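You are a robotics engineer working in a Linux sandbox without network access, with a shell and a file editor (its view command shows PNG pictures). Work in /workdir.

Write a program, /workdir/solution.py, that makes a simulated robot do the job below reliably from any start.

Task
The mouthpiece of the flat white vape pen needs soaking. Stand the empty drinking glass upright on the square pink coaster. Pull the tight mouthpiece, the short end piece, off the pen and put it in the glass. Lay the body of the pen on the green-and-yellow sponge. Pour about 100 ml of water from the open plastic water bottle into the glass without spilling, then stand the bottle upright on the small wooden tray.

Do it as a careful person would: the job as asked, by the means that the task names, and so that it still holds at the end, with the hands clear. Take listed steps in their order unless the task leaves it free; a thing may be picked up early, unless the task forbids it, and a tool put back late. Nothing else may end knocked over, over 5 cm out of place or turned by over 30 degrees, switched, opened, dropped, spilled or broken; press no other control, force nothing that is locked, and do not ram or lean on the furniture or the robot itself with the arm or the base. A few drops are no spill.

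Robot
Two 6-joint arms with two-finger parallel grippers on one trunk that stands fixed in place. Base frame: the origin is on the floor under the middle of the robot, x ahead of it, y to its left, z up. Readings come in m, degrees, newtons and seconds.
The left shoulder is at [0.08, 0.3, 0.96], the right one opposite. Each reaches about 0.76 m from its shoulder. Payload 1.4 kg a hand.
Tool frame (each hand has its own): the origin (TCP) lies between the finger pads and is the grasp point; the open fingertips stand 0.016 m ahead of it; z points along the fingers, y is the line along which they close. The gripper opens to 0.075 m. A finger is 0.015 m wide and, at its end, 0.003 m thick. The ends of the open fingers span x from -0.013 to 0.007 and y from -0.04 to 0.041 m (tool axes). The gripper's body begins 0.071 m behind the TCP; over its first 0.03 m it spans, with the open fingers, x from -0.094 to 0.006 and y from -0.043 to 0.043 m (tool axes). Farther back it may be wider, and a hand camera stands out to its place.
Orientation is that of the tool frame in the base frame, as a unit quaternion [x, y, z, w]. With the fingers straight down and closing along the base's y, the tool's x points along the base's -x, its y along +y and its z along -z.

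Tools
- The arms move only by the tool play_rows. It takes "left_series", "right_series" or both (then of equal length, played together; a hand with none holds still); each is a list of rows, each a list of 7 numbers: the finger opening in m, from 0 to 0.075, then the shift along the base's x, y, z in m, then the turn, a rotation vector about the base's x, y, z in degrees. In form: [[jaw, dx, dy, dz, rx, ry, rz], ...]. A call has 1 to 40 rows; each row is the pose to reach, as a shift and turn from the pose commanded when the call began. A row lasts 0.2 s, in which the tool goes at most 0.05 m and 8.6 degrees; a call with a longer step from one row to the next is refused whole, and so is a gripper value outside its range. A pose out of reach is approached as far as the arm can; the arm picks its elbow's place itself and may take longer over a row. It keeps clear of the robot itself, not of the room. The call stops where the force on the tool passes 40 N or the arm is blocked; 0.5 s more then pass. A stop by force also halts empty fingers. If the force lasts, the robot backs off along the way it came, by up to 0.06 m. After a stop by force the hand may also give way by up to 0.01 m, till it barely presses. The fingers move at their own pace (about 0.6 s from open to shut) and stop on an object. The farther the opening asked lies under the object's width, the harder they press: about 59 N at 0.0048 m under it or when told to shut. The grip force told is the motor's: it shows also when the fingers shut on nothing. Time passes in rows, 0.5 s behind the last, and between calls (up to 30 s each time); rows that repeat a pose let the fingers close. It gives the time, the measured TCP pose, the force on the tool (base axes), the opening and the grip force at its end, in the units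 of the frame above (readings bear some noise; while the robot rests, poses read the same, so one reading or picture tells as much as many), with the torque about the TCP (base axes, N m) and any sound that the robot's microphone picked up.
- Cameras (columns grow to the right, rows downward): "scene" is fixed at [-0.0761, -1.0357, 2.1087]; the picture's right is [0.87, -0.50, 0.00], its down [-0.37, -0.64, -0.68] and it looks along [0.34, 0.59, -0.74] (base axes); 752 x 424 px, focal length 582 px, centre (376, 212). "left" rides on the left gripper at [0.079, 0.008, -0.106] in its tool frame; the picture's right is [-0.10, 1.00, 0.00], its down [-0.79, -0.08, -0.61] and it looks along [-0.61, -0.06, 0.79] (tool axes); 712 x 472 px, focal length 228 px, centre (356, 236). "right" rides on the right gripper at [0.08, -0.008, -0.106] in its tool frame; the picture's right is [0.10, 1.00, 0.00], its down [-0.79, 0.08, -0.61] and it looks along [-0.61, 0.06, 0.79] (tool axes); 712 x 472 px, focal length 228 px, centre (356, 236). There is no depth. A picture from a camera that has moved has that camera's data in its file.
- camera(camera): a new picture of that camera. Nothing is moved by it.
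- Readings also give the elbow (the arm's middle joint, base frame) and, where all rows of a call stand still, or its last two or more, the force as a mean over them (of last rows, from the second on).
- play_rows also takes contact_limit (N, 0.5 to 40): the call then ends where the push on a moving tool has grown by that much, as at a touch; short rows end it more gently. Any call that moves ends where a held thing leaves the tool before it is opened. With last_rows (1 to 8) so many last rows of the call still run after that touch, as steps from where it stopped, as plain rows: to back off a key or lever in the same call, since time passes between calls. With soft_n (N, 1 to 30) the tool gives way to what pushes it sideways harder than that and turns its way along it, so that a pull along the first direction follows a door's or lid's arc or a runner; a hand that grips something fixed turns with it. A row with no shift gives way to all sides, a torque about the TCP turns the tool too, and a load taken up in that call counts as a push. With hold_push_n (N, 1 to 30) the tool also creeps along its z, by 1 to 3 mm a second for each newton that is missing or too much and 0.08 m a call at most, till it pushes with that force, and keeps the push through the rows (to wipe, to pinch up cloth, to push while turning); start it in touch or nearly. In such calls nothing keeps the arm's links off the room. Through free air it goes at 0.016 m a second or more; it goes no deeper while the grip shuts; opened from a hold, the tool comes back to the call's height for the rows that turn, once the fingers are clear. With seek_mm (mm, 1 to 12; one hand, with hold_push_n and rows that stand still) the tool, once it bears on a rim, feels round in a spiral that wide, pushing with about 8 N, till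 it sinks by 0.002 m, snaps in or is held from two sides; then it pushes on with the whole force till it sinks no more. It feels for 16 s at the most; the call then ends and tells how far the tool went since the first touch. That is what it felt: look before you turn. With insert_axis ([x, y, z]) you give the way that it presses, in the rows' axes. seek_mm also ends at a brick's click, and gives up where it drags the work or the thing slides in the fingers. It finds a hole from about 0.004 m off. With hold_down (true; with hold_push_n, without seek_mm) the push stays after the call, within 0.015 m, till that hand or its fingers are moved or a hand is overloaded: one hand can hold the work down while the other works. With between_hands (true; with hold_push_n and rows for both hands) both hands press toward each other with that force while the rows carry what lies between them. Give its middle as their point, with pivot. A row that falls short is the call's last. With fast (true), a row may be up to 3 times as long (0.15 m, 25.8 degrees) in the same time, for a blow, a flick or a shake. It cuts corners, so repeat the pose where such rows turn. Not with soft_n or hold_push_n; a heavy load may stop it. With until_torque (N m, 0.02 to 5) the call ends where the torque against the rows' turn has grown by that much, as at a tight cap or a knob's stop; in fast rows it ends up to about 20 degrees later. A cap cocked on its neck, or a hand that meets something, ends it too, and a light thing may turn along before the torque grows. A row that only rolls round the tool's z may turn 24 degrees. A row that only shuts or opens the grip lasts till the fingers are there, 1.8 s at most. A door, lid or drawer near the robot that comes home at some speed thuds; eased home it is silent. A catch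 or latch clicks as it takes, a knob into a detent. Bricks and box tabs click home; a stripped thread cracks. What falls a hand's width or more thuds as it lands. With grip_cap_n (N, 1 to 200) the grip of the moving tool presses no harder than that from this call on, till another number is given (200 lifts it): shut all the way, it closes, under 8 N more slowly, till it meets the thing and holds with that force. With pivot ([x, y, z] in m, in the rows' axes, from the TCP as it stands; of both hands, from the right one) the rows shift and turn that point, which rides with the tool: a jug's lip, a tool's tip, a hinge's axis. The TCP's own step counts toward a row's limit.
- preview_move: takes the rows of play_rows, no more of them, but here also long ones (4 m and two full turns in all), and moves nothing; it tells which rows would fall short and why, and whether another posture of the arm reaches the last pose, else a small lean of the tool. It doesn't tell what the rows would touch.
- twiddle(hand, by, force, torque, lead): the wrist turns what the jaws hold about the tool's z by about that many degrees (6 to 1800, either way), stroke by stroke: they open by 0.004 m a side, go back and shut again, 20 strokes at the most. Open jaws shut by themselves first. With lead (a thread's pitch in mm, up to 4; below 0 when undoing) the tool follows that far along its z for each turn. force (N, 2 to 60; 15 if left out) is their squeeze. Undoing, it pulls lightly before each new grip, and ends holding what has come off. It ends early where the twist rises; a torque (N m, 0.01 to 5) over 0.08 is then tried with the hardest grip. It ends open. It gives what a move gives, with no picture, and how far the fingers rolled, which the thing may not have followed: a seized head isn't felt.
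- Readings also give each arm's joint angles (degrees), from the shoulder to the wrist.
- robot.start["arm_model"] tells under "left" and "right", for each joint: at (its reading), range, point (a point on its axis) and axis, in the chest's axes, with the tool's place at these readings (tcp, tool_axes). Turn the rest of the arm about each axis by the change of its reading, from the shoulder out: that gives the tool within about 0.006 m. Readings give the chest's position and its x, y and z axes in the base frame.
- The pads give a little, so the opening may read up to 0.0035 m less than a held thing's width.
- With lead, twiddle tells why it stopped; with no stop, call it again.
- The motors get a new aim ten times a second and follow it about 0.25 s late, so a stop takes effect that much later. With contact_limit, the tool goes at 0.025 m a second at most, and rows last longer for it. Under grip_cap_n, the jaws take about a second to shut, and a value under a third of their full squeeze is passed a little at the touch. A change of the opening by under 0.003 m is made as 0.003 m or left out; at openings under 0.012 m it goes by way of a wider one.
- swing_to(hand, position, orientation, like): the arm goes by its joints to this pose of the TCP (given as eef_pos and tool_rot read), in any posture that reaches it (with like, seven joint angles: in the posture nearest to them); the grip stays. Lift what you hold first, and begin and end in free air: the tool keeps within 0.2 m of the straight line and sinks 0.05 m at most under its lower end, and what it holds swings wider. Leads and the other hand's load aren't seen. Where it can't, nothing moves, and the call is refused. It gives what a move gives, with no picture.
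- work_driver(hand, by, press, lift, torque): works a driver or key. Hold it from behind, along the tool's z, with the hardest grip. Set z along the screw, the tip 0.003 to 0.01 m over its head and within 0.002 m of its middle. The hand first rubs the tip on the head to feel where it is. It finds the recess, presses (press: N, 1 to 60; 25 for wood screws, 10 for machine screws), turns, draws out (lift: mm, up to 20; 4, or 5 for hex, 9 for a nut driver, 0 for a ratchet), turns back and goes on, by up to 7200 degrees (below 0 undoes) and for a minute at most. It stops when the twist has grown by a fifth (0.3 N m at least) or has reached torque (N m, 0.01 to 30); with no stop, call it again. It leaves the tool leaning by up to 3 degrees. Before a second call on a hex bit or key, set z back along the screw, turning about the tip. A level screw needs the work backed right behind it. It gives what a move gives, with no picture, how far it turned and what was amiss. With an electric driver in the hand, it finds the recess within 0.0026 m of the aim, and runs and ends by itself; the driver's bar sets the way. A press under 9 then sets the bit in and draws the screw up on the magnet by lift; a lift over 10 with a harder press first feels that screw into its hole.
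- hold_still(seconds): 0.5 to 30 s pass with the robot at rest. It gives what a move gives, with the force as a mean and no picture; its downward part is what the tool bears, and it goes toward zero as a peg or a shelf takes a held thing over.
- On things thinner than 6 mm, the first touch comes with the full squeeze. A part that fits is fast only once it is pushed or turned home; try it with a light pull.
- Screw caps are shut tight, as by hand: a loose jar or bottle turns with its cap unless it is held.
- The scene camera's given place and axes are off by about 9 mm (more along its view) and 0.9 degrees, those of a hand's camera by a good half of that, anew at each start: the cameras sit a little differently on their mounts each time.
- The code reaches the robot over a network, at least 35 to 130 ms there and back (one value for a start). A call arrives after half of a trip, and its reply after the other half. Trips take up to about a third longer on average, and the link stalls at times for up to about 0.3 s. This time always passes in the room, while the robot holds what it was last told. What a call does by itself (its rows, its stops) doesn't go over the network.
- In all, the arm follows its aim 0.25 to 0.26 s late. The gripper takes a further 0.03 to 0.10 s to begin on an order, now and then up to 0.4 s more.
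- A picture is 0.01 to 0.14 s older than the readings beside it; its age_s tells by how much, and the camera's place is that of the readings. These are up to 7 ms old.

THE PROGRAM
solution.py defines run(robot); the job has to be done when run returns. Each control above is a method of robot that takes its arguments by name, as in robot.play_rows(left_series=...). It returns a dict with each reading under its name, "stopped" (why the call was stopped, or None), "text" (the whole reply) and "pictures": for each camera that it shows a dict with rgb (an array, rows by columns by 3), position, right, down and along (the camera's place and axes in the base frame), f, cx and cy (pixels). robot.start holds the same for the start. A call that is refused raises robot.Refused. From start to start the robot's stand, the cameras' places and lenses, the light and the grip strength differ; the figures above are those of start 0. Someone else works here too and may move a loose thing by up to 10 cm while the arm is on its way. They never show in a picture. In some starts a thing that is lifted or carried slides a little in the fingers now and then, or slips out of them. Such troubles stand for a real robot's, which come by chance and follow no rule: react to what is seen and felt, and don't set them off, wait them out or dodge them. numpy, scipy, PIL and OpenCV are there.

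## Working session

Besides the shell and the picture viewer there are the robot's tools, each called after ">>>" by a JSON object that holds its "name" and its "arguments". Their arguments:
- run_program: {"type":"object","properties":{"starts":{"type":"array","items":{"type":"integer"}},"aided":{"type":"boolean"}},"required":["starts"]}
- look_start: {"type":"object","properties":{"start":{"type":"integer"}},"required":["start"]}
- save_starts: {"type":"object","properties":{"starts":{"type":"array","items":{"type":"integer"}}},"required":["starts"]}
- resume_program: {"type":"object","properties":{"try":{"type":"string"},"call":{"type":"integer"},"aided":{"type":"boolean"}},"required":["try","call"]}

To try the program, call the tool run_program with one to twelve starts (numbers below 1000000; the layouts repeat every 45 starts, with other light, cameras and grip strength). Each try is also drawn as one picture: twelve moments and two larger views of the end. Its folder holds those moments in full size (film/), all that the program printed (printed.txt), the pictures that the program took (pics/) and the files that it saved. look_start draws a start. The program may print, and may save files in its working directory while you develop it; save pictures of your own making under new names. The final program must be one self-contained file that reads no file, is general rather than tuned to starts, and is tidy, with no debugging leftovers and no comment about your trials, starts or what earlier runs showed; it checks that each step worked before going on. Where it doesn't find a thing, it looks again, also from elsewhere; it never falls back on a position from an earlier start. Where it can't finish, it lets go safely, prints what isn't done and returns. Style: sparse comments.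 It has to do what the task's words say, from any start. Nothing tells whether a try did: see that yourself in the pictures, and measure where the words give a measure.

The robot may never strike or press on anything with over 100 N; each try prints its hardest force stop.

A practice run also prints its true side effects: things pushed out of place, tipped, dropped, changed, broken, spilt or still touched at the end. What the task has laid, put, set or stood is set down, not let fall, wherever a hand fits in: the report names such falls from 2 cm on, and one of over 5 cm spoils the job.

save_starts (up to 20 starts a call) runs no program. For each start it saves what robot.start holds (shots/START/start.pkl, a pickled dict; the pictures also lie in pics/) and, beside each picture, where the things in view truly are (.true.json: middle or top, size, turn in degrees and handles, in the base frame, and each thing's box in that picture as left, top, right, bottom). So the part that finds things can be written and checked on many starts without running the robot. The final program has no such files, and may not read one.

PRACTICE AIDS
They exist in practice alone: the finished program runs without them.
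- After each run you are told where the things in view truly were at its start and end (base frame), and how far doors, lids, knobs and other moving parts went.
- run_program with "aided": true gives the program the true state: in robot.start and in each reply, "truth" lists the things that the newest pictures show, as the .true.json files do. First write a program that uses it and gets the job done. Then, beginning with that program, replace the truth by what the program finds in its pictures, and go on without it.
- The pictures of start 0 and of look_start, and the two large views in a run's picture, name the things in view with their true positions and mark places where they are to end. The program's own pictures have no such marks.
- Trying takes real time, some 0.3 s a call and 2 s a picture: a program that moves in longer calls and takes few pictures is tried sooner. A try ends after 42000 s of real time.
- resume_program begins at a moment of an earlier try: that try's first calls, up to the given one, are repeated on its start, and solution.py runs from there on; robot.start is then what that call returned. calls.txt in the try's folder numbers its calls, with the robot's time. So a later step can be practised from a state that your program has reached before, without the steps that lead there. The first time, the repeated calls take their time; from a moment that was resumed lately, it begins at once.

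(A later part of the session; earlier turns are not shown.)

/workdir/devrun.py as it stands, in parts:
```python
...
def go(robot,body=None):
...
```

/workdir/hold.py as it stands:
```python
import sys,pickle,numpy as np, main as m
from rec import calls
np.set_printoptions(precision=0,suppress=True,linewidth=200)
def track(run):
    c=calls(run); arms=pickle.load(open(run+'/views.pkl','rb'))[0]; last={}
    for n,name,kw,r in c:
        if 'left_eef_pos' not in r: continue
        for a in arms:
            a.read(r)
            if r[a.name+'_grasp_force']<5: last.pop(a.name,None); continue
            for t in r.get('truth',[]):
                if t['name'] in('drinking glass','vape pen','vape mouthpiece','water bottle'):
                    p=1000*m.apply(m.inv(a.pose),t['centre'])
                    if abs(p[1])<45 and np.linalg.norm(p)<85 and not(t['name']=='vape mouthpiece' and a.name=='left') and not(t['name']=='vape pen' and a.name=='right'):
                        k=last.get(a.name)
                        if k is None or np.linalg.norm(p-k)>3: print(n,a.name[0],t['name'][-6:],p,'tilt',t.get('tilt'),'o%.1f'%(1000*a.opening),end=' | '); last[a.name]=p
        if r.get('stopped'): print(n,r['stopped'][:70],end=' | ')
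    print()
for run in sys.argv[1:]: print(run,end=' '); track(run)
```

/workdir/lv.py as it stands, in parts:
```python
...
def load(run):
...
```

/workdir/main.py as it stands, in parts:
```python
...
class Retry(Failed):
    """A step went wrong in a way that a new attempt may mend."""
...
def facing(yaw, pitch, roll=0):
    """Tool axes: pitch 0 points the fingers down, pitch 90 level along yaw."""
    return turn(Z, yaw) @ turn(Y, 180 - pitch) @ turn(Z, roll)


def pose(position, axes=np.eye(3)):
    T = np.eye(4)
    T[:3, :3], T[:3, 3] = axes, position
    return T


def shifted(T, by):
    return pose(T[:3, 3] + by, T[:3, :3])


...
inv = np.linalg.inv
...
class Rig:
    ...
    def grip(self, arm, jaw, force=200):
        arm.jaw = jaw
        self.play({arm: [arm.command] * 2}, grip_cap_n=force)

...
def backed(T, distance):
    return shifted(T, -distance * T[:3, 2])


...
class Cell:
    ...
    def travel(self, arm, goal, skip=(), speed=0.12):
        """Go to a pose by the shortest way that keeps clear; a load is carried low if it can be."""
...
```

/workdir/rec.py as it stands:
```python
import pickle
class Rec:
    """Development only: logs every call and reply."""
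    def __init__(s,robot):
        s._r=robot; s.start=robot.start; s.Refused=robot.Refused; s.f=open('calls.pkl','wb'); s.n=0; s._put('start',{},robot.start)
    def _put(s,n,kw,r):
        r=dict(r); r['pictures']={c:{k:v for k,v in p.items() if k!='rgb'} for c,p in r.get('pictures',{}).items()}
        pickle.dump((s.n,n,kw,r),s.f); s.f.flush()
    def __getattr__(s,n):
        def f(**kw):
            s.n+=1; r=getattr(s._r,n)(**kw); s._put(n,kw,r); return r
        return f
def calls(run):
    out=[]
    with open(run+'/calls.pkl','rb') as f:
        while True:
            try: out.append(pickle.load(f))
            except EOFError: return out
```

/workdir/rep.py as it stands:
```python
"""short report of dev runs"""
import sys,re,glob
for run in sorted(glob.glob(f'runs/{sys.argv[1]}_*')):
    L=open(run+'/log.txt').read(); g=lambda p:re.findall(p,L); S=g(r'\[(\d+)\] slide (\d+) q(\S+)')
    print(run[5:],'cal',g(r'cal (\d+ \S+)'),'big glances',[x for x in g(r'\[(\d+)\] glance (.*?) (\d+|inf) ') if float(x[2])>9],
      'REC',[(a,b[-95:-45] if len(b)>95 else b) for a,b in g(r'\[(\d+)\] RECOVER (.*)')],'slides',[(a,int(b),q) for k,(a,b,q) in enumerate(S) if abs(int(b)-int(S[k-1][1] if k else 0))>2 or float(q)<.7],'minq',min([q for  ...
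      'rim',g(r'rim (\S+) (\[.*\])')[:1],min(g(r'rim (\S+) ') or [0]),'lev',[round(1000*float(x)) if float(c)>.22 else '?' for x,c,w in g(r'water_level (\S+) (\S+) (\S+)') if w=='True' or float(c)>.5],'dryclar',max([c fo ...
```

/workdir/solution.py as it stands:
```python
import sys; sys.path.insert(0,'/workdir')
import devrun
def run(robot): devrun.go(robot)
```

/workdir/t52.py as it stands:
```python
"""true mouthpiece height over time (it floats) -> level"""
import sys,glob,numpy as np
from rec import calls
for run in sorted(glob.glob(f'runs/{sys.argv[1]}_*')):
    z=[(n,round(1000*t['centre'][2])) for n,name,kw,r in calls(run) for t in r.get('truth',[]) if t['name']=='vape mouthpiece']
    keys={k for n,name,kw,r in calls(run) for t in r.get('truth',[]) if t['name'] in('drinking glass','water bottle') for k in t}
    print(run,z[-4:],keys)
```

>>> {"name": "run_program", "arguments": {"starts": [20,21,22,28,29,30], "aided": true}}

```text
start 20: the program ran to its end; ended at 277 s after 238 calls; force stops 0; side effects: none; picture: runs/026_start20/film.png
truly, at the start (base frame, m): drinking glass middle [0.53, -0.27, 0.796], turned -90.0 degrees; coaster middle [0.66, -0.15, 0.752], turned -90.0 degrees; vape pen middle [0.509, 0.232, 0.756], turned 68.0 degrees; vape mouthpiece middle [0.559, 0.212, 0.756], turned 68.0 degrees; sponge middle [0.5, -0.14, 0.766]; water bottle middle [0.67, -0.31, 0.856], turned -90.0 degrees; wooden tray middle [0.53, -0.4, 0.756], turned 0.0 degrees; end of the coiled cable middle [0.446, 0.318, 0.756], turned -79.0 degrees; headphone cable middle [0.443, 0.25, 0.655]; studio headphones middle [0.532, 0.045, 0.792], turned -66.0 degrees; computer mouse middle [0.554, 0.513, 0.763], turned -89.0 degrees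; chequered mouse pad middle [0.584, 0.472, 0.751], turned -91.0 degrees; menu mouse button middle [0.587, 0.5, 0.764], slid to -0.0 (shut 0.0, open 0.001); main mouse button middle [0.587, 0.527, 0.763], slid to -0.0 (shut 0.0, open 0.001); A5 piano key middle [0.706, 0.281, 0.792], turned to -0.0 degrees (shut 0.0, open 3.0); G5 piano key middle [0.707, 0.307, 0.792], turned to -0.0 degrees (shut 0.0, open 3.0)
truly, at the end (base frame, m): drinking glass middle [0.66, -0.147, 0.8], turned -83.0 degrees; coaster middle [0.66, -0.15, 0.752], turned -90.0 degrees; vape pen middle [0.5, -0.143, 0.788], turned 31.0 degrees; sponge middle [0.5, -0.142, 0.766]; water bottle middle [0.531, -0.399, 0.86], turned -101.0 degrees; wooden tray middle [0.53, -0.4, 0.756], turned 0.0 degrees; end of the coiled cable middle [0.446, 0.318, 0.756], turned -79.0 degrees; studio headphones middle [0.532, 0.045, 0.792], turned -66.0 degrees; headphone cable middle [0.443, 0.25, 0.655]; computer mouse middle [0.554, 0.513, 0.763], turned -89.0 degrees; chequered mouse pad middle [0.584, 0.472, 0.751], turned -91.0 degrees; menu mouse button middle [0.587, 0.5, 0.764], slid to -0.0 (shut 0.0, open 0.001); B5 piano key middle [0.705, 0.256, 0.792], turned to -0.0 degrees (shut 0.0, open 3.0); A5 piano key middle [0.706, 0.281, 0.792], turned to -0.0 degrees (shut 0.0, open 3.0); G5 piano key middle [0.707, 0.307, 0.792], turned to -0.0 degrees (shut 0.0, open 3.0); F5 piano key middle [0.707, 0.332, 0.792], turned to -0.0 degrees (shut 0.0, open 3.0)
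truly, parts that move: menu mouse button slides from 0 (shut) to 1 (open) mm: -0 at the start, -0 to -0 on the way, -0 at the end; main mouse button slides from 0 (shut) to 1 (open) mm: -0 at the start, -0 to -0 on the way, -0 at the end; A5 piano key turns from 0 (shut) to 3 (open) degrees: -0 at the start, -0 to -0 on the way, -0 at the end; G5 piano key turns from 0 (shut) to 3 (open) degrees: -0 at the start, -0 to -0 on the way, -0 at the end; B4 piano key turns from 0 (shut) to 3 (open) degrees: -0 at the start, -0 to -0 on the way, -0 at the end; C5 piano key turns from 0 (shut) to 3 (open) degrees: -0 at the start, -0 to -0 on the way, -0 at the end; A4 piano key turns from 0 (shut) to 3 (open) degrees: -0 at the start, -0 to -0 on the way, -0 at the end; right arrow key slides from 0 (shut) to 1 (open) mm: -0 at the start, -0 to -0 on the way, -0 at the end

start 21: the program ran to its end; ended at 284 s after 251 calls; force stops 0; side effects: none; picture: runs/026_start21/film.png
truly, at the start (base frame, m): drinking glass middle [0.53, -0.22, 0.796], turned -90.0 degrees; coaster middle [0.66, -0.1, 0.752], turned -90.0 degrees; vape pen middle [0.509, 0.282, 0.756], turned 68.0 degrees; vape mouthpiece middle [0.559, 0.262, 0.756], turned 68.0 degrees; sponge middle [0.5, -0.09, 0.766]; water bottle middle [0.67, -0.26, 0.856], turned -90.0 degrees; wooden tray middle [0.53, -0.35, 0.756], turned 0.0 degrees; end of the coiled cable middle [0.446, 0.368, 0.756], turned -79.0 degrees; studio headphones middle [0.532, 0.095, 0.792], turned -66.0 degrees; headphone cable middle [0.443, 0.3, 0.655]; chequered mouse pad middle [0.584, 0.522, 0.751], turned -91.0 degrees; B5 piano key middle [0.705, 0.306, 0.792], turned to -0.0 degrees (shut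 0.0, open 3.0); A5 piano key middle [0.706, 0.331, 0.792], turned to -0.0 degrees (shut 0.0, open 3.0); computer mouse middle [0.554, 0.563, 0.763], turned -89.0 degrees; G5 piano key middle [0.707, 0.357, 0.792], turned to -0.0 degrees (shut 0.0, open 3.0); C6 piano key middle [0.714, 0.285, 0.792], turned to -0.0 degrees (shut 0.0, open 3.0)
truly, at the end (base frame, m): drinking glass middle [0.659, -0.096, 0.8], turned -76.0 degrees; coaster middle [0.66, -0.1, 0.752], turned -90.0 degrees; vape pen middle [0.499, -0.092, 0.788], turned 34.0 degrees; sponge middle [0.5, -0.09, 0.766]; water bottle middle [0.529, -0.351, 0.86], turned -100.0 degrees; wooden tray middle [0.53, -0.35, 0.756], turned 0.0 degrees; end of the coiled cable middle [0.446, 0.368, 0.756], turned -79.0 degrees; studio headphones middle [0.532, 0.095, 0.792], turned -66.0 degrees; headphone cable middle [0.443, 0.3, 0.655]; B5 piano key middle [0.705, 0.306, 0.792], turned to -0.0 degrees (shut 0.0, open 3.0); A5 piano key middle [0.706, 0.331, 0.792], turned to -0.0 degrees (shut 0.0, open 3.0); C6 piano key middle [0.714, 0.285, 0.792], turned to -0.0 degrees (shut 0.0, open 3.0)
truly, parts that move: B5 piano key turns from 0 (shut) to 3 (open) degrees: -0 at the start, -0 to -0 on the way, -0 at the end; A5 piano key turns from 0 (shut) to 3 (open) degrees: -0 at the start, -0 to -0 on the way, -0 at the end; G5 piano key turns from 0 (shut) to 3 (open) degrees: -0 at the start, -0 to -0 on the way, -0 at the end; C6 piano key turns from 0 (shut) to 3 (open) degrees: -0 at the start, -0 to -0 on the way, -0 at the end; menu mouse button slides from 0 (shut) to 1 (open) mm: -0 at the start, -0 to -0 on the way, -0 at the end; main mouse button slides from 0 (shut) to 1 (open) mm: -0 at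 the start, -0 to -0 on the way, -0 at the end; E5 piano key turns from 0 (shut) to 3 (open) degrees: -0 at the start, -0 to -0 on the way, -0 at the end; D5 piano key turns from 0 (shut) to 3 (open) degrees: -0 at the start, -0 to -0 on the way, -0 at the end

start 22: the program ran to its end; ended at 269 s after 247 calls; force stops 0; side effects: none; picture: runs/026_start22/film.png
truly, at the start (base frame, m): drinking glass middle [0.48, -0.17, 0.796], turned -90.0 degrees; coaster middle [0.61, -0.05, 0.752], turned -90.0 degrees; vape pen middle [0.459, 0.332, 0.756], turned 68.0 degrees; vape mouthpiece middle [0.509, 0.312, 0.756], turned 68.0 degrees; sponge middle [0.45, -0.04, 0.766]; water bottle middle [0.62, -0.21, 0.856], turned -90.0 degrees; wooden tray middle [0.48, -0.3, 0.756], turned 0.0 degrees; end of the coiled cable middle [0.396, 0.418, 0.756], turned -79.0 degrees; studio headphones middle [0.482, 0.145, 0.792], turned -66.0 degrees; headphone cable middle [0.393, 0.35, 0.655]; B5 piano key middle [0.655, 0.356, 0.792], turned to -0.0 degrees (shut 0.0, open 3.0); C6 piano key middle [0.664, 0.335, 0.792], turned to -0.0 degrees (shut 0.0, open 3.0); A5 piano key middle [0.656, 0.381, 0.792], turned to -0.0 degrees (shut 0.0, open 3.0); coiled headphone cable middle [0.684, 0.325, 0.758]; A sharp 5 piano key middle [0.692, 0.366, 0.798], turned to -0.0 degrees (shut 0.0, open 3.0); G sharp 5 piano key middle [0.693, 0.393, 0.798], turned to -0.0 degrees (shut 0.0, open 3.0)
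truly, at the end (base frame, m): drinking glass middle [0.61, -0.052, 0.8], turned -87.0 degrees; coaster middle [0.61, -0.05, 0.752], turned -90.0 degrees; vape pen middle [0.448, -0.033, 0.788], turned -11.0 degrees; sponge middle [0.45, -0.04, 0.766]; water bottle middle [0.481, -0.3, 0.86], turned -99.0 degrees; wooden tray middle [0.48, -0.3, 0.756], turned 0.0 degrees; studio headphones middle [0.482, 0.145, 0.792], turned -66.0 degrees; end of the coiled cable middle [0.396, 0.418, 0.756], turned -79.0 degrees; headphone cable middle [0.393, 0.35, 0.655]; B5 piano key middle [0.655, 0.356, 0.792], turned to -0.0 degrees (shut 0.0, open 3.0); C6 piano key middle [0.664, 0.335, 0.792], turned to -0.0 degrees (shut 0.0, open 3.0); A5 piano key middle [0.656, 0.381, 0.792], turned to -0.0 degrees (shut 0.0, open 3.0); G5 piano key middle [0.657, 0.407, 0.792], turned to -0.0 degrees (shut 0.0, open 3.0); F5 piano key middle [0.657, 0.432, 0.792], turned to -0.0 degrees (shut 0.0, open 3.0); A sharp 5 piano key middle [0.692, 0.366, 0.798], turned to -0.0 degrees (shut 0.0, open 3.0); E5 piano key middle [0.659, 0.451, 0.792], turned to -0.0 degrees (shut 0.0, open 3.0)
truly, parts that move: B5 piano key turns from 0 (shut) to 3 (open) degrees: -0 at the start, -0 to -0 on the way, -0 at the end; C6 piano key turns from 0 (shut) to 3 (open) degrees: -0 at the start, -0 to -0 on the way, -0 at the end; A5 piano key turns from 0 (shut) to 3 (open) degrees: -0 at the start, -0 to -0 on the way, -0 at the end; A sharp 5 piano key turns from 0 (shut) to 3 (open) degrees: -0 at the start, -0 to -0 on the way, -0 at the end; G sharp 5 piano key turns from 0 (shut) to 3 (open) degrees: -0 at the start, -0 to -0 on the way, -0 at the end; D5 piano key turns from 0 (shut) to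 3 (open) degrees: -0 at the start, -0 to -0 on the way, -0 at the end; G5 piano key turns from 0 (shut) to 3 (open) degrees: -0 at the start, -0 to -0 on the way, -0 at the end; F5 piano key turns from 0 (shut) to 3 (open) degrees: -0 at the start, -0 to -0 on the way, -0 at the end

start 28: the program ran to its end; ended at 278 s after 254 calls; force stops 0; side effects: none; picture: runs/026_start28/film.png
truly, at the start (base frame, m): drinking glass middle [0.53, -0.22, 0.796], turned -90.0 degrees; coaster middle [0.66, -0.1, 0.752], turned -90.0 degrees; vape pen middle [0.509, 0.282, 0.756], turned 68.0 degrees; vape mouthpiece middle [0.559, 0.262, 0.756], turned 68.0 degrees; sponge middle [0.5, -0.09, 0.766]; water bottle middle [0.67, -0.26, 0.856], turned -90.0 degrees; wooden tray middle [0.53, -0.35, 0.756], turned 0.0 degrees; end of the coiled cable middle [0.446, 0.368, 0.756], turned -79.0 degrees; headphone cable middle [0.443, 0.3, 0.655]; studio headphones middle [0.532, 0.095, 0.792], turned -66.0 degrees; chequered mouse pad middle [0.584, 0.522, 0.751], turned -91.0 degrees; B5 piano key middle [0.705, 0.306, 0.792], turned to -0.0 degrees (shut 0.0, open 3.0); A5 piano key middle [0.706, 0.331, 0.792], turned to -0.0 degrees (shut 0.0, open 3.0); computer mouse middle [0.554, 0.563, 0.763], turned -89.0 degrees; G5 piano key middle [0.707, 0.357, 0.792], turned to -0.0 degrees (shut 0.0, open 3.0); C6 piano key middle [0.714, 0.285, 0.792], turned to -0.0 degrees (shut 0.0, open 3.0)
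truly, at the end (base frame, m): drinking glass middle [0.659, -0.097, 0.8], turned -84.0 degrees; coaster middle [0.66, -0.1, 0.752], turned -90.0 degrees; vape pen middle [0.498, -0.087, 0.788], turned 33.0 degrees; sponge middle [0.5, -0.09, 0.766]; water bottle middle [0.531, -0.351, 0.86], turned -100.0 degrees; wooden tray middle [0.53, -0.35, 0.756], turned 0.0 degrees; end of the coiled cable middle [0.446, 0.368, 0.756], turned -79.0 degrees; studio headphones middle [0.532, 0.095, 0.792], turned -66.0 degrees; headphone cable middle [0.443, 0.3, 0.655]; B5 piano key middle [0.705, 0.306, 0.792], turned to -0.0 degrees (shut 0.0, open 3.0); A5 piano key middle [0.706, 0.331, 0.792], turned to -0.0 degrees (shut 0.0, open 3.0); C6 piano key middle [0.714, 0.285, 0.792], turned to -0.0 degrees (shut 0.0, open 3.0)
truly, parts that move: B5 piano key turns from 0 (shut) to 3 (open) degrees: -0 at the start, -0 to -0 on the way, -0 at the end; A5 piano key turns from 0 (shut) to 3 (open) degrees: -0 at the start, -0 to -0 on the way, -0 at the end; G5 piano key turns from 0 (shut) to 3 (open) degrees: -0 at the start, -0 to -0 on the way, -0 at the end; C6 piano key turns from 0 (shut) to 3 (open) degrees: -0 at the start, -0 to -0 on the way, -0 at the end; menu mouse button slides from 0 (shut) to 1 (open) mm: -0 at the start, -0 to -0 on the way, -0 at the end; main mouse button slides from 0 (shut) to 1 (open) mm: -0 at the start, -0 to -0 on the way, -0 at the end; D5 piano key turns from 0 (shut) to 3 (open) degrees: -0 at the start, -0 to -0 on the way, -0 at the end; E5 piano key turns from 0 (shut) to 3 (open) degrees: -0 at the start, -0 to -0 on the way, -0 at the end

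start 29: the program ran to its end; ended at 282 s after 242 calls; force stops 0; side effects: none; picture: runs/026_start29/film.png
truly, at the start (base frame, m): drinking glass middle [0.48, -0.17, 0.796], turned -90.0 degrees; coaster middle [0.61, -0.05, 0.752], turned -90.0 degrees; vape pen middle [0.459, 0.332, 0.756], turned 68.0 degrees; vape mouthpiece middle [0.509, 0.312, 0.756], turned 68.0 degrees; sponge middle [0.45, -0.04, 0.766]; water bottle middle [0.62, -0.21, 0.856], turned -90.0 degrees; wooden tray middle [0.48, -0.3, 0.756], turned 0.0 degrees; end of the coiled cable middle [0.396, 0.418, 0.756], turned -79.0 degrees; studio headphones middle [0.482, 0.145, 0.792], turned -66.0 degrees; headphone cable middle [0.393, 0.35, 0.655]; B5 piano key middle [0.655, 0.356, 0.792], turned to -0.0 degrees (shut 0.0, open 3.0); C6 piano key middle [0.664, 0.335, 0.792], turned to -0.0 degrees (shut 0.0, open 3.0); A5 piano key middle [0.656, 0.381, 0.792], turned to -0.0 degrees (shut 0.0, open 3.0); G5 piano key middle [0.657, 0.407, 0.792], turned to -0.0 degrees (shut 0.0, open 3.0); F5 piano key middle [0.657, 0.432, 0.792], turned to -0.0 degrees (shut 0.0, open 3.0); A sharp 5 piano key middle [0.692, 0.366, 0.798], turned to -0.0 degrees (shut 0.0, open 3.0)
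truly, at the end (base frame, m): drinking glass middle [0.613, -0.051, 0.8], turned -84.0 degrees; coaster middle [0.61, -0.05, 0.752], turned -90.0 degrees; vape pen middle [0.445, -0.038, 0.788], turned -11.0 degrees; sponge middle [0.45, -0.04, 0.766]; water bottle middle [0.481, -0.3, 0.86], turned -101.0 degrees; wooden tray middle [0.48, -0.3, 0.756], turned 0.0 degrees; studio headphones middle [0.482, 0.145, 0.792], turned -66.0 degrees; headphone cable middle [0.393, 0.35, 0.655]; B5 piano key middle [0.655, 0.356, 0.792], turned to -0.0 degrees (shut 0.0, open 3.0); C6 piano key middle [0.664, 0.335, 0.792], turned to -0.0 degrees (shut 0.0, open 3.0); A5 piano key middle [0.656, 0.381, 0.792], turned to -0.0 degrees (shut 0.0, open 3.0); G5 piano key middle [0.657, 0.407, 0.792], turned to -0.0 degrees (shut 0.0, open 3.0); F5 piano key middle [0.657, 0.432, 0.792], turned to -0.0 degrees (shut 0.0, open 3.0); A sharp 5 piano key middle [0.692, 0.366, 0.798], turned to -0.0 degrees (shut 0.0, open 3.0); E5 piano key middle [0.659, 0.451, 0.792], turned to -0.0 degrees (shut 0.0, open 3.0); coiled headphone cable middle [0.684, 0.325, 0.758]
truly, parts that move: B5 piano key turns from 0 (shut) to 3 (open) degrees: -0 at the start, -0 to -0 on the way, -0 at the end; C6 piano key turns from 0 (shut) to 3 (open) degrees: -0 at the start, -0 to -0 on the way, -0 at the end; A5 piano key turns from 0 (shut) to 3 (open) degrees: -0 at the start, -0 to -0 on the way, -0 at the end; G5 piano key turns from 0 (shut) to 3 (open) degrees: -0 at the start, -0 to -0 on the way, -0 at the end; F5 piano key turns from 0 (shut) to 3 (open) degrees: -0 at the start, -0 to -0 on the way, -0 at the end; A sharp 5 piano key turns from 0 (shut) to 3 (open) degrees: -0 at the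 start, -0 to -0 on the way, -0 at the end; E5 piano key turns from 0 (shut) to 3 (open) degrees: -0 at the start, -0 to -0 on the way, -0 at the end; D5 piano key turns from 0 (shut) to 3 (open) degrees: -0 at the start, -0 to -0 on the way, -0 at the end

start 30: the program ran to its end; ended at 262 s after 242 calls; force stops 0; side effects: none; picture: runs/026_start30/film.png
truly, at the start (base frame, m): drinking glass middle [0.48, -0.22, 0.796], turned -90.0 degrees; coaster middle [0.61, -0.1, 0.752], turned -90.0 degrees; vape pen middle [0.459, 0.282, 0.756], turned 68.0 degrees; vape mouthpiece middle [0.509, 0.262, 0.756], turned 68.0 degrees; sponge middle [0.45, -0.09, 0.766]; water bottle middle [0.62, -0.26, 0.856], turned -90.0 degrees; wooden tray middle [0.48, -0.35, 0.756], turned 0.0 degrees; end of the coiled cable middle [0.396, 0.368, 0.756], turned -79.0 degrees; studio headphones middle [0.482, 0.095, 0.792], turned -66.0 degrees; headphone cable middle [0.393, 0.3, 0.655]; B5 piano key middle [0.655, 0.306, 0.792], turned to -0.0 degrees (shut 0.0, open 3.0); A5 piano key middle [0.656, 0.331, 0.792], turned to -0.0 degrees (shut 0.0, open 3.0); G5 piano key middle [0.657, 0.357, 0.792], turned to -0.0 degrees (shut 0.0, open 3.0); C6 piano key middle [0.664, 0.285, 0.792], turned to -0.0 degrees (shut 0.0, open 3.0); F5 piano key middle [0.657, 0.382, 0.792], turned to -0.0 degrees (shut 0.0, open 3.0); chequered mouse pad middle [0.534, 0.522, 0.751], turned -91.0 degrees
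truly, at the end (base frame, m): drinking glass middle [0.613, -0.098, 0.8], turned -84.0 degrees; coaster middle [0.61, -0.1, 0.752], turned -90.0 degrees; vape pen middle [0.447, -0.091, 0.788], turned -14.0 degrees; sponge middle [0.45, -0.09, 0.766]; water bottle middle [0.478, -0.35, 0.86], turned -101.0 degrees; wooden tray middle [0.48, -0.35, 0.756], turned 0.0 degrees; end of the coiled cable middle [0.396, 0.368, 0.756], turned -79.0 degrees; studio headphones middle [0.482, 0.095, 0.792], turned -66.0 degrees; headphone cable middle [0.393, 0.3, 0.655]; B5 piano key middle [0.655, 0.306, 0.792], turned to -0.0 degrees (shut 0.0, open 3.0); A5 piano key middle [0.656, 0.331, 0.792], turned to -0.0 degrees (shut 0.0, open 3.0); C6 piano key middle [0.664, 0.285, 0.792], turned to -0.0 degrees (shut 0.0, open 3.0); G5 piano key middle [0.657, 0.357, 0.792], turned to -0.0 degrees (shut 0.0, open 3.0); F5 piano key middle [0.657, 0.382, 0.792], turned to -0.0 degrees (shut 0.0, open 3.0); E5 piano key middle [0.659, 0.401, 0.792], turned to -0.0 degrees (shut 0.0, open 3.0); chequered mouse pad middle [0.534, 0.522, 0.751], turned -91.0 degrees
truly, parts that move: B5 piano key turns from 0 (shut) to 3 (open) degrees: -0 at the start, -0 to -0 on the way, -0 at the end; A5 piano key turns from 0 (shut) to 3 (open) degrees: -0 at the start, -0 to -0 on the way, -0 at the end; G5 piano key turns from 0 (shut) to 3 (open) degrees: -0 at the start, -0 to -0 on the way, -0 at the end; C6 piano key turns from 0 (shut) to 3 (open) degrees: -0 at the start, -0 to -0 on the way, -0 at the end; F5 piano key turns from 0 (shut) to 3 (open) degrees: -0 at the start, -0 to -0 on the way, -0 at the end; D5 piano key turns from 0 (shut) to 3 (open) degrees: -0 at the start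, -0 to -0 on the way, -0 at the end; E5 piano key turns from 0 (shut) to 3 (open) degrees: -0 at the start, -0 to -0 on the way, -0 at the end; C5 piano key turns from 0 (shut) to 3 (open) degrees: -0 at the start, -0 to -0 on the way, -0 at the end
```

```bash
cd /workdir && python rep.py 026; python t52.py 026 | cut -c1-80; cp main.py old/main_026.py
```

```text
026_start20 cal ['413 0.3'] big glances [('34', 'glass', '63')] REC [] slides [] minq 0.85 pull ['15'] white ['0.1296'] sponge ['0.0011'] rim [('0.18', '[0.6 0.8 0.5]')] 0.18 lev [20, 26, 28, 30, 32, 34, 35, 38, 40, 40] dryclar 0.1 tilt ['85.0'] 
026_start21 cal ['349 0.27'] big glances [('34', 'glass', '66')] REC [] slides [] minq 0.88 pull ['18'] white ['0.1049'] sponge ['0.0'] rim [('0.33', '[ 1.4  1.9 -1.1]')] 0.32 lev ['?', '?', '?', 24, 26, 26, 31, 36, 38, 40, 40] dryclar 0.09 tilt ['87.1'] 
026_start22 cal ['271 0.27'] big glances [] REC [] slides [] minq 0.92 pull ['15'] white ['0.108'] sponge ['0.0'] rim [('0.27', '[-0.7 -1.1 -1.4]')] 0.22 lev ['?', '?', 23, 25, 29, 32, 33, 34, 37, 38, 42, 42] dryclar 0.05 tilt ['88.5'] 
026_start28 cal ['484 0.29'] big glances [] REC [] slides [] minq 0.81 pull ['18'] white ['0.3519'] sponge ['0.0'] rim [('0.25', '[-0.6 -0.8 -0.8]')] 0.22 lev ['?', 24, 28, 30, 33, 34, 36, 38, 36, 36, 38, 38, 42, 44] dryclar 0.07 tilt ['89.6'] 
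026_start29 cal ['449 0.27'] big glances [] REC [] slides [('136', 3, '0.92'), ('225', 7, '0.92')] minq 0.85 pull ['15'] white ['0.2593'] sponge ['0.0'] rim [('0.3', '[-1.5 -2.2  0.1]')] 0.25 lev [24, 27, 32, 33, 36, 37, 39, 42, 42] dryclar 0.1 tilt ['88.8'] 
026_start30 cal ['368 0.27'] big glances [] REC [] slides [] minq 0.86 pull ['12'] white ['0.1512'] sponge ['0.0001'] rim [('0.26', '[-0.5 -0.6 -2.1]')] 0.24 lev ['?', '?', 26, 31, 34, 36, 37, 38, 40, 41] dryclar 0.06 tilt ['87.1'] 
runs/026_start20 [(118, 780), (119, 780), (120, 780), (121, 780)] {'foot_top_z',
runs/026_start21 [(248, 788), (249, 788), (250, 788), (251, 788)] {'foot_top_z',
runs/026_start22 [(244, 789), (245, 789), (246, 789), (247, 789)] {'foot_top_z',
runs/026_start28 [(251, 791), (252, 791), (253, 791), (254, 791)] {'foot_top_z',
runs/026_start29 [(239, 790), (240, 790), (241, 790), (242, 790)] {'foot_top_z',
runs/026_start30 [(239, 782), (240, 782), (241, 782), (242, 782)] {'foot_top_z',
```

```bash
cd /workdir && python hold.py runs/026_* runs/024_* runs/022_start2* | tr '|' '\n' | grep -E "pen|piece|runs" | sed 's/runs.*start\([0-9]*\).*/== \1/' | awk '{printf "%s;", $0} END{print ""}' | sed 's/ \+/ /g; s/tilt //g; s/== /\n/g' | cut -c1-260
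cat > sol_hack.py <<'E'
import sys,os; sys.path.insert(0,'/workdir')
import devrun, main as m, numpy as np
start=int(os.getcwd().split('start')[-1].split('/')[0]) if 'start' in os.getcwd() else -1
J=m.Job; once=[]
def drop(self,arm):
    self.rig.grip(arm,0.04); self.rig.grip(arm,0); self.go(arm,m.backed(arm.pose,0.02))
def skip(): J.water_in_glass=J.bottle_on_tray=lambda self:None
if start==31:   # mouthpiece dropped
    old=J.pull_mouthpiece
    def hack(self):
        old(self)
        self.travel(self.left, m.shifted(self.left.load.refuge @ m.inv(self.left.load.hold), 0.035 * m.Z))
        self.travel(self.right,m.pose(self.where[m.SPONGE][:3,3]+[0.04,-0.14,0.05],m.facing(10,45,50))); drop(self,self.right)
    J.pull_mouthpiece=hack; skip()
if start==32:   # pen dropped after the lift, then its body
    old=J.pick_flat
    def hack(self,arm,thing,*a):
        old(self,arm,thing,*a)
        if not once: once.append(1); drop(self,arm)
    J.pick_flat=hack; old2=J.body_on_sponge
    def hack2(self):
        if len(once)<2: once.append(1); drop(self,self.left)
        old2(self)
    J.body_on_sponge=hack2; skip()
if start==33:   # bottle put back in mid pour, and tray thought to be elsewhere
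    old=J.follow
    def hack(self,arm):
        old(self,arm)
        if self.water>.031 and not once: once.append(1); arm.load.slipped=True; raise m.Retry('fake slip')
    J.follow=hack; old2=J.bottle_on_tray
    def hack2(self):
        if len(once)<2: once.append(1); self.where[m.TRAY]=m.shifted(self.where[m.TRAY],[.03,.04,0])
        old2(self)
    J.bottle_on_tray=hack2
def run(robot): print(os.getcwd()[-30:]); devrun.go(robot)
E
cp sol_hack.py solution.py
```

```text
20; 80 l pe pen [9. 2. 3.] 90 o20.7 ; 87 r hpiece [-0. 1. 19.] 77 o11.0 ; 89 l pe pen [ 6. -1. 5.] 77 o20.7 ; 89 r hpiece [ 2. 2. 21.] 76 o11.0 ; 92 l pe pen [9. 1. 3.] 84 o20.7 ; 95 r hpiece [-2. -1. 16.] 46 o11.0 ; 97 r hpiece [-3. -1. 16.] 46 o11.0 ; 99 r h
21; 81 l pe pen [7. 2. 4.] 90 o21.1 ; 86 l pe pen [ 9. -1. 5.] 77 o20.7 ; 88 r hpiece [ 0. 0. 17.] 77 o11.2 ; 90 l pe pen [ 5. -1. 8.] 77 o20.7 ; 92 r hpiece [ 3. 2. 19.] 76 o11.2 ; 94 l pe pen [ 8. -0. 5.] 87 o20.7 ; 94 r hpiece [ 1. 0. 17.] 75 o10.9 ; 97 r h
22; 73 l pe pen [ 5. -2. 5.] 90 o21.3 ; 77 l pe pen [6. 1. 5.] 76 o21.0 ; 81 r hpiece [-0. -0. 14.] 76 o11.5 ; 82 l pe pen [ 3. -0. 8.] 76 o21.0 ; 83 r hpiece [ 1. 2. 16.] 75 o11.2 ; 86 l pe pen [5. 0. 6.] 83 o21.0 ; 88 l pe pen [ 6. -4. 7.] 91 o21.0 ; 89 r hp
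28; 71 l pe pen [5. 1. 6.] 90 o21.1 ; 75 l pe pen [8. 0. 5.] 77 o21.1 ; 78 r hpiece [ 1. 1. 17.] 76 o11.3 ; 79 l pe pen [ 6. -0. 7.] 76 o21.1 ; 82 l pe pen [ 2. -0. 8.] 76 o21.1 ; 82 r hpiece [ 3. 2. 18.] 76 o11.3 ; 84 l pe pen [8. 2. 5.] 87 o21.1 ; 86 l pe pe
29; 72 l pe pen [7. 1. 6.] 89 o21.0 ; 79 r hpiece [ 2. -0. 17.] 76 o10.9 ; 80 l pe pen [ 6. -2. 8.] 76 o21.0 ; 81 r hpiece [ 4. 3. 19.] 76 o10.9 ; 87 r hpiece [ 0. -1. 17.] 45 o10.9 ; 89 r hpiece [-2. 2. 17.] 46 o10.9 ; 91 r hpiece [-1. 0. 16.] 32 o10.9 ; 92 r
30; 72 l pe pen [7. 1. 5.] 90 o21.1 ; 79 r hpiece [ 2. 0. 16.] 76 o11.2 ; 80 l pe pen [5. 0. 7.] 76 o21.1 ; 81 r hpiece [ 3. 2. 18.] 75 o11.2 ; 86 r hpiece [ 1. -1. 16.] 45 o11.0 ; 88 r hpiece [ 0. -1. 16.] 45 o11.0 ; 90 r hpiece [ 1. -1. 16.] 32 o11.0 ; 91 r 
11; 75 l pe pen [10. 1. 3.] 90 o20.9 ; 84 l pe pen [11. -1. 1.] 77 o20.9 ; 84 r hpiece [ 1. 1. 21.] 77 o10.9 ; 85 l pe pen [ 9. -1. 3.] 77 o20.9 ; 88 l pe pen [ 6. -2. 5.] 77 o20.9 ; 88 r hpiece [ 3. 3. 23.] 76 o10.9 ; 91 l pe pen [11. 0. 1.] 88 o20.9 ; 93 l p
24; 73 l pe pen [4. 1. 7.] 89 o21.0 ; 80 r hpiece [ 1. 1. 13.] 75 o11.0 ; 82 l pe pen [ 0. -0. 8.] 75 o21.0 ; 82 r hpiece [ 2. 3. 16.] 75 o11.0 ; 86 l pe pen [5. 0. 6.] 85 o21.0 ; 89 r hpiece [-2. -1. 12.] 45 o10.9 ; 91 r hpiece [-3. 1. 11.] 46 o10.9 ; 93 r hp
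27; 95 l pe pen [8. 2. 6.] 90 o21.1 ; 99 l pe pen [ 9. -0. 4.] 76 o21.0 ; 102 r hpiece [ 1. 1. 20.] 76 o11.2 ; 104 l pe pen [ 6. -1. 6.] 76 o21.0 ; 105 r hpiece [ 3. 3. 22.] 76 o11.0 ; 107 l pe pen [8. 0. 4.] 85 o21.0 ; 110 r hpiece [-1. -1. 18.] 46 o11.0 ; 11
37; 68 l pe pen [7. 1. 6.] 90 o20.9 ; 75 r hpiece [-1. 1. 17.] 77 o11.2 ; 77 l pe pen [ 4. -1. 9.] 77 o20.9 ; 78 r hpiece [ 1. 2. 19.] 76 o11.2 ; 80 l pe pen [ 6. -0. 6.] 84 o20.9 ; 83 r hpiece [-0. -0. 16.] 46 o11.2 ; 85 r hpiece [-1. -1. 16.] 46 o11.2 ; 87 r
2; 67 l pe pen [ 8. -1. 1.] 90 o21.0 ; 71 l pe pen [9. 1. 4.] 77 o21.0 ; 74 r hpiece [ 0. 0. 19.] 76 o11.1 ; 75 l pe pen [ 6. -0. 6.] 76 o21.0 ; 76 r hpiece [ 3. 2. 20.] 76 o11.1 ; 78 l pe pen [3. 0. 8.] 76 o21.0 ; 79 l pe pen [7. 1. 4.] 84 o21.0 ; 81 l pe pen
24; 73 l pe pen [5. 1. 6.] 90 o21.0 ; 83 r hpiece [-1. 1. 14.] 76 o11.4 ; 84 l pe pen [ 3. -1. 8.] 76 o21.0 ; 87 l pe pen [-0. -1. 8.] 76 o21.0 ; 87 r hpiece [ 0. 3. 16.] 76 o11.2 ; 90 l pe pen [ 5. -0. 6.] 87 o21.0 ; 93 r hpiece [-3. -2. 12.] 45 o11.0 ; 95 r 
25; 73 l pe pen [6. 2. 5.] 90 o21.3 ; 78 l pe pen [9. 1. 5.] 78 o21.0 ; 81 r hpiece [ 0. 2. 18.] 77 o10.9 ; 83 l pe pen [4. 0. 6.] 77 o21.0 ; 84 r hpiece [ 2. 4. 20.] 77 o10.9 ; 87 l pe pen [ 2. -0. 8.] 77 o21.0 ; 88 l pe pen [8. 2. 4.] 88 o21.0 ; 90 l pe pen 
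26; 76 l pe pen [8. 2. 9.] 90 o20.7 ; 80 l pe pen [9. 0. 6.] 76 o20.7 ; 83 r hpiece [ 1. 2. 17.] 75 o10.9 ; 84 l pe pen [ 6. -1. 9.] 76 o20.7 ; 85 r hpiece [ 3. 4. 19.] 75 o10.9 ; 88 l pe pen [8. 1. 6.] 84 o20.7 ; 90 l pe pen [7. 1. 9.] 92 o20.7 ; 91 r hpiece 
```

>>> {"name": "run_program", "arguments": {"starts": [31,32,33], "aided": true}}

```text
start 31: the program ran to its end; ended at 275 s after 183 calls; force stops 0; side effects: none; picture: runs/027_start31/film.png
truly, at the start (base frame, m): drinking glass middle [0.53, -0.22, 0.796], turned -90.0 degrees; coaster middle [0.66, -0.1, 0.752], turned -90.0 degrees; vape pen middle [0.509, 0.282, 0.756], turned 68.0 degrees; vape mouthpiece middle [0.559, 0.262, 0.756], turned 68.0 degrees; sponge middle [0.5, -0.09, 0.766]; water bottle middle [0.67, -0.26, 0.856], turned -90.0 degrees; wooden tray middle [0.53, -0.35, 0.756], turned 0.0 degrees; end of the coiled cable middle [0.446, 0.368, 0.756], turned -79.0 degrees; studio headphones middle [0.532, 0.095, 0.792], turned -66.0 degrees; headphone cable middle [0.443, 0.3, 0.655]; chequered mouse pad middle [0.584, 0.522, 0.751], turned -91.0 degrees; B5 piano key middle [0.705, 0.306, 0.792], turned to -0.0 degrees (shut 0.0, open 3.0); A5 piano key middle [0.706, 0.331, 0.792], turned to -0.0 degrees (shut 0.0, open 3.0); computer mouse middle [0.554, 0.563, 0.763], turned -89.0 degrees; G5 piano key middle [0.707, 0.357, 0.792], turned to -0.0 degrees (shut 0.0, open 3.0); C6 piano key middle [0.714, 0.285, 0.792], turned to -0.0 degrees (shut 0.0, open 3.0)
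truly, at the end (base frame, m): drinking glass middle [0.656, -0.097, 0.8], turned -83.0 degrees; coaster middle [0.66, -0.1, 0.752], turned -90.0 degrees; vape pen middle [0.511, 0.276, 0.756], turned 68.0 degrees; vape mouthpiece middle [0.588, -0.225, 0.756], turned -97.0 degrees; sponge middle [0.5, -0.09, 0.766]; water bottle middle [0.67, -0.26, 0.856], turned -90.0 degrees; wooden tray middle [0.53, -0.35, 0.756], turned 0.0 degrees; end of the coiled cable middle [0.446, 0.368, 0.756], turned -79.0 degrees; studio headphones middle [0.532, 0.095, 0.792], turned -66.0 degrees; headphone cable middle [0.443, 0.3, 0.655]; B5 piano key middle [0.705, 0.306, 0.792], turned to -0.0 degrees (shut 0.0, open 3.0); A5 piano key middle [0.706, 0.331, 0.792], turned to -0.0 degrees (shut 0.0, open 3.0); C6 piano key middle [0.714, 0.285, 0.792], turned to -0.0 degrees (shut 0.0, open 3.0)
truly, parts that move: B5 piano key turns from 0 (shut) to 3 (open) degrees: -0 at the start, -0 to -0 on the way, -0 at the end; A5 piano key turns from 0 (shut) to 3 (open) degrees: -0 at the start, -0 to -0 on the way, -0 at the end; G5 piano key turns from 0 (shut) to 3 (open) degrees: -0 at the start, -0 to -0 on the way, -0 at the end; C6 piano key turns from 0 (shut) to 3 (open) degrees: -0 at the start, -0 to -0 on the way, -0 at the end; menu mouse button slides from 0 (shut) to 1 (open) mm: -0 at the start, -0 to -0 on the way, -0 at the end; main mouse button slides from 0 (shut) to 1 (open) mm: -0 at the start, -0 to -0 on the way, -0 at the end; E5 piano key turns from 0 (shut) to 3 (open) degrees: -0 at the start, -0 to -0 on the way, -0 at the end; F5 piano key turns from 0 (shut) to 3 (open) degrees: -0 at the start, -0 to -0 on the way, -0 at the end
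/workdir/runs/027_start31
Not done: putting the mouthpiece in the glass, laying the pen's body on the sponge, pouring the water, standing the bottle on the tray (the mouthpiece does not stay in sight)

start 32: the program ran to its end; ended at 238 s after 158 calls; force stops 0; side effects: none; picture: runs/027_start32/film.png
truly, at the start (base frame, m): drinking glass middle [0.48, -0.17, 0.796], turned -90.0 degrees; coaster middle [0.61, -0.05, 0.752], turned -90.0 degrees; vape pen middle [0.459, 0.332, 0.756], turned 68.0 degrees; vape mouthpiece middle [0.509, 0.312, 0.756], turned 68.0 degrees; sponge middle [0.45, -0.04, 0.766]; water bottle middle [0.62, -0.21, 0.856], turned -90.0 degrees; wooden tray middle [0.48, -0.3, 0.756], turned 0.0 degrees; studio headphones middle [0.482, 0.145, 0.792], turned -66.0 degrees; end of the coiled cable middle [0.396, 0.418, 0.756], turned -79.0 degrees; headphone cable middle [0.393, 0.35, 0.655]; B5 piano key middle [0.655, 0.356, 0.792], turned to -0.0 degrees (shut 0.0, open 3.0); C6 piano key middle [0.664, 0.335, 0.792], turned to -0.0 degrees (shut 0.0, open 3.0); A5 piano key middle [0.656, 0.381, 0.792], turned to -0.0 degrees (shut 0.0, open 3.0); G5 piano key middle [0.657, 0.407, 0.792], turned to -0.0 degrees (shut 0.0, open 3.0); F5 piano key middle [0.657, 0.432, 0.792], turned to -0.0 degrees (shut 0.0, open 3.0); coiled headphone cable middle [0.684, 0.325, 0.758]
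truly, at the end (base frame, m): drinking glass middle [0.612, -0.049, 0.8], turned -84.0 degrees; coaster middle [0.61, -0.05, 0.752], turned -90.0 degrees; vape pen middle [0.447, -0.038, 0.788], turned -11.0 degrees; sponge middle [0.45, -0.04, 0.766]; water bottle middle [0.62, -0.21, 0.856], turned -90.0 degrees; wooden tray middle [0.48, -0.3, 0.756], turned 0.0 degrees; studio headphones middle [0.482, 0.145, 0.792], turned -66.0 degrees; end of the coiled cable middle [0.396, 0.418, 0.756], turned -79.0 degrees; headphone cable middle [0.393, 0.35, 0.655]; B5 piano key middle [0.655, 0.356, 0.792], turned to -0.0 degrees (shut 0.0, open 3.0); C6 piano key middle [0.664, 0.335, 0.792], turned to -0.0 degrees (shut 0.0, open 3.0); A5 piano key middle [0.656, 0.381, 0.792], turned to -0.0 degrees (shut 0.0, open 3.0); G5 piano key middle [0.657, 0.407, 0.792], turned to -0.0 degrees (shut 0.0, open 3.0); F5 piano key middle [0.657, 0.432, 0.792], turned to -0.0 degrees (shut 0.0, open 3.0); A sharp 5 piano key middle [0.692, 0.366, 0.798], turned to -0.0 degrees (shut 0.0, open 3.0); E5 piano key middle [0.659, 0.451, 0.792], turned to -0.0 degrees (shut 0.0, open 3.0)
truly, parts that move: B5 piano key turns from 0 (shut) to 3 (open) degrees: -0 at the start, -0 to -0 on the way, -0 at the end; C6 piano key turns from 0 (shut) to 3 (open) degrees: -0 at the start, -0 to -0 on the way, -0 at the end; A5 piano key turns from 0 (shut) to 3 (open) degrees: -0 at the start, -0 to -0 on the way, -0 at the end; G5 piano key turns from 0 (shut) to 3 (open) degrees: -0 at the start, -0 to -0 on the way, -0 at the end; F5 piano key turns from 0 (shut) to 3 (open) degrees: -0 at the start, -0 to -0 on the way, -0 at the end; A sharp 5 piano key turns from 0 (shut) to 3 (open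) degrees: -0 at the start, -0 to -0 on the way, -0 at the end; E5 piano key turns from 0 (shut) to 3 (open) degrees: -0 at the start, -0 to -0 on the way, -0 at the end; D5 piano key turns from 0 (shut) to 3 (open) degrees: -0 at the start, -0 to -0 on the way, -0 at the end
/workdir/runs/027_start32

start 33: the program ran to its end; ended at 456 s after 507 calls; force stops 0; side effects: none; picture: runs/027_start33/film.png
truly, at the start (base frame, m): drinking glass middle [0.48, -0.22, 0.796], turned -90.0 degrees; coaster middle [0.61, -0.1, 0.752], turned -90.0 degrees; vape pen middle [0.459, 0.282, 0.756], turned 68.0 degrees; vape mouthpiece middle [0.509, 0.262, 0.756], turned 68.0 degrees; sponge middle [0.45, -0.09, 0.766]; water bottle middle [0.62, -0.26, 0.856], turned -90.0 degrees; wooden tray middle [0.48, -0.35, 0.756], turned 0.0 degrees; end of the coiled cable middle [0.396, 0.368, 0.756], turned -79.0 degrees; studio headphones middle [0.482, 0.095, 0.792], turned -66.0 degrees; headphone cable middle [0.393, 0.3, 0.655]; B5 piano key middle [0.655, 0.306, 0.792], turned to -0.0 degrees (shut 0.0, open 3.0); A5 piano key middle [0.656, 0.331, 0.792], turned to -0.0 degrees (shut 0.0, open 3.0); G5 piano key middle [0.657, 0.357, 0.792], turned to -0.0 degrees (shut 0.0, open 3.0); C6 piano key middle [0.664, 0.285, 0.792], turned to -0.0 degrees (shut 0.0, open 3.0); F5 piano key middle [0.657, 0.382, 0.792], turned to -0.0 degrees (shut 0.0, open 3.0); chequered mouse pad middle [0.534, 0.522, 0.751], turned -91.0 degrees
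truly, at the end (base frame, m): drinking glass middle [0.61, -0.097, 0.8], turned -82.0 degrees; coaster middle [0.61, -0.1, 0.752], turned -90.0 degrees; vape pen middle [0.449, -0.092, 0.788], turned -14.0 degrees; sponge middle [0.45, -0.09, 0.766]; water bottle middle [0.477, -0.35, 0.86], turned -55.0 degrees; wooden tray middle [0.48, -0.35, 0.756], turned 0.0 degrees; studio headphones middle [0.482, 0.095, 0.792], turned -66.0 degrees; headphone cable middle [0.393, 0.3, 0.655]; B5 piano key middle [0.655, 0.306, 0.792], turned to -0.0 degrees (shut 0.0, open 3.0); A5 piano key middle [0.656, 0.331, 0.792], turned to -0.0 degrees (shut 0.0, open 3.0); C6 piano key middle [0.664, 0.285, 0.792], turned to -0.0 degrees (shut 0.0, open 3.0); G5 piano key middle [0.657, 0.357, 0.792], turned to -0.0 degrees (shut 0.0, open 3.0); F5 piano key middle [0.657, 0.382, 0.792], turned to -0.0 degrees (shut 0.0, open 3.0); E5 piano key middle [0.659, 0.401, 0.792], turned to -0.0 degrees (shut 0.0, open 3.0); chequered mouse pad middle [0.534, 0.522, 0.751], turned -91.0 degrees; A sharp 5 piano key middle [0.692, 0.316, 0.798], turned to -0.0 degrees (shut 0.0, open 3.0)
truly, parts that move: B5 piano key turns from 0 (shut) to 3 (open) degrees: -0 at the start, -0 to -0 on the way, -0 at the end; A5 piano key turns from 0 (shut) to 3 (open) degrees: -0 at the start, -0 to -0 on the way, -0 at the end; G5 piano key turns from 0 (shut) to 3 (open) degrees: -0 at the start, -0 to -0 on the way, -0 at the end; C6 piano key turns from 0 (shut) to 3 (open) degrees: -0 at the start, -0 to -0 on the way, -0 at the end; F5 piano key turns from 0 (shut) to 3 (open) degrees: -0 at the start, -0 to -0 on the way, -0 at the end; E5 piano key turns from 0 (shut) to 3 (open) degrees: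 -0 at the start, -0 to -0 on the way, -0 at the end; D5 piano key turns from 0 (shut) to 3 (open) degrees: -0 at the start, -0 to -0 on the way, -0 at the end; C5 piano key turns from 0 (shut) to 3 (open) degrees: -0 at the start, -0 to -0 on the way, -0 at the end
/workdir/runs/027_start33
```

```bash
cd /workdir && python rep.py 027 | cut -c1-900; grep -E "mouthpiece" runs/027_start31/log.txt | cut -c1-130 | head -14
```

```text
027_start31 cal ['463 0.27'] big glances [('34', 'glass', '49'), ('116', 'mouthpiece', '99'), ('126', 'mouthpiece', 'inf'), ('136', 'mouthpiece', 'inf'), ('146', 'mouthpiece', 'inf'), ('156', 'mouthpiece', 'inf'), ('166', 'mouthpiece', 'inf')] REC [('96', 'the right arm was stopped: its load is gone')] slides [] minq 0.88 pull ['15'] white ['0.0123', '0.0093'] sponge [] rim [] 0 lev [] dryclar 0 tilt [] thpiece in the glass, laying the pen's body on the sponge, pouring the water, standing the bottle on the tray (the mouthpiece does not stay in sight)
027_start32 cal ['388 0.29'] big glances [('34', 'glass', '66'), ('88', 'pen', '15')] REC [('83', 'the left arm was stopped: its load is gone'), ('129', 'the left arm was stopped: its load is gone')] slides [] minq 0.94 pull ['15'] white ['0.3302'] sponge ['0.0001'] rim [] 0 lev [] dryclar 0 tilt [] /workdir/runs/027_start32
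027_start33 cal ['395 0.26'] big glances [('446', 'tray', '48')] REC [('196', 'fake slip'), ('470', 'the tray has been moved')] slides [] minq 0.89 pull ['15'] white ['0.321'] sponge ['0.0'] rim [('0.36', '[-1.3 -1.6 -1.2]')] 0.35 lev ['?', 23, 26, 28, 33, 30, 34, 34, 34, 34, 34, 34, 34, 34, 34, 34, 34, 34, 34, 34, 34, 34, 34, 34, 34, 34, 34, 34, 34, 34, 34, 34, 34, 34, 34, 34, 34, 34, 34, 34, 34, 34, 34, 34, 34, 34, 34, 34, 34, 34, 34, 34, 34, 34, 34, 34, 34, 34, 34, 35, 35, 35, 34, 34, 34, 34, 36, 36, 37, 39, 40, 42] dryclar 0.06 tilt ['85.0'] /workdir/runs/027_start33
[102] holds_mouthpiece 0.0123
[105] holds_mouthpiece 0.0093
[111] find mouthpiece 3 (586 -227 750 h168) [0.92, 0.72, 0.71]
[114] find mouthpiece 1 (584 -225 750 h169) [0.82, 0.8, 0.76, 0.74]
[114] glance mouthpiece 3 [ 584. -225.  750.]
[116] find mouthpiece 1 (579 -126 750 h71) [0.8, 0.75, 0.73, 0.69]
[116] glance mouthpiece 99 [ 584. -225.  750.]
[122] find mouthpiece 3 (585 -226 750 h171) [0.95, 0.78, 0.66]
[124] find mouthpiece 1 (587 -225 750 h168) [0.83, 0.83, 0.81, 0.65]
[124] glance mouthpiece 3 [ 587. -225.  750.]
[126] find mouthpiece 1 None [0.78, 0.76, 0.75, 0.71]
[126] glance mouthpiece inf [ 587. -225.  750.]
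[132] find mouthpiece 3 (585 -226 750 h169) [0.97, 0.79, 0.65]
[134] find mouthpiece 1 (586 -224 750 h167) [0.81, 0.81, 0.77, 0.62]
```

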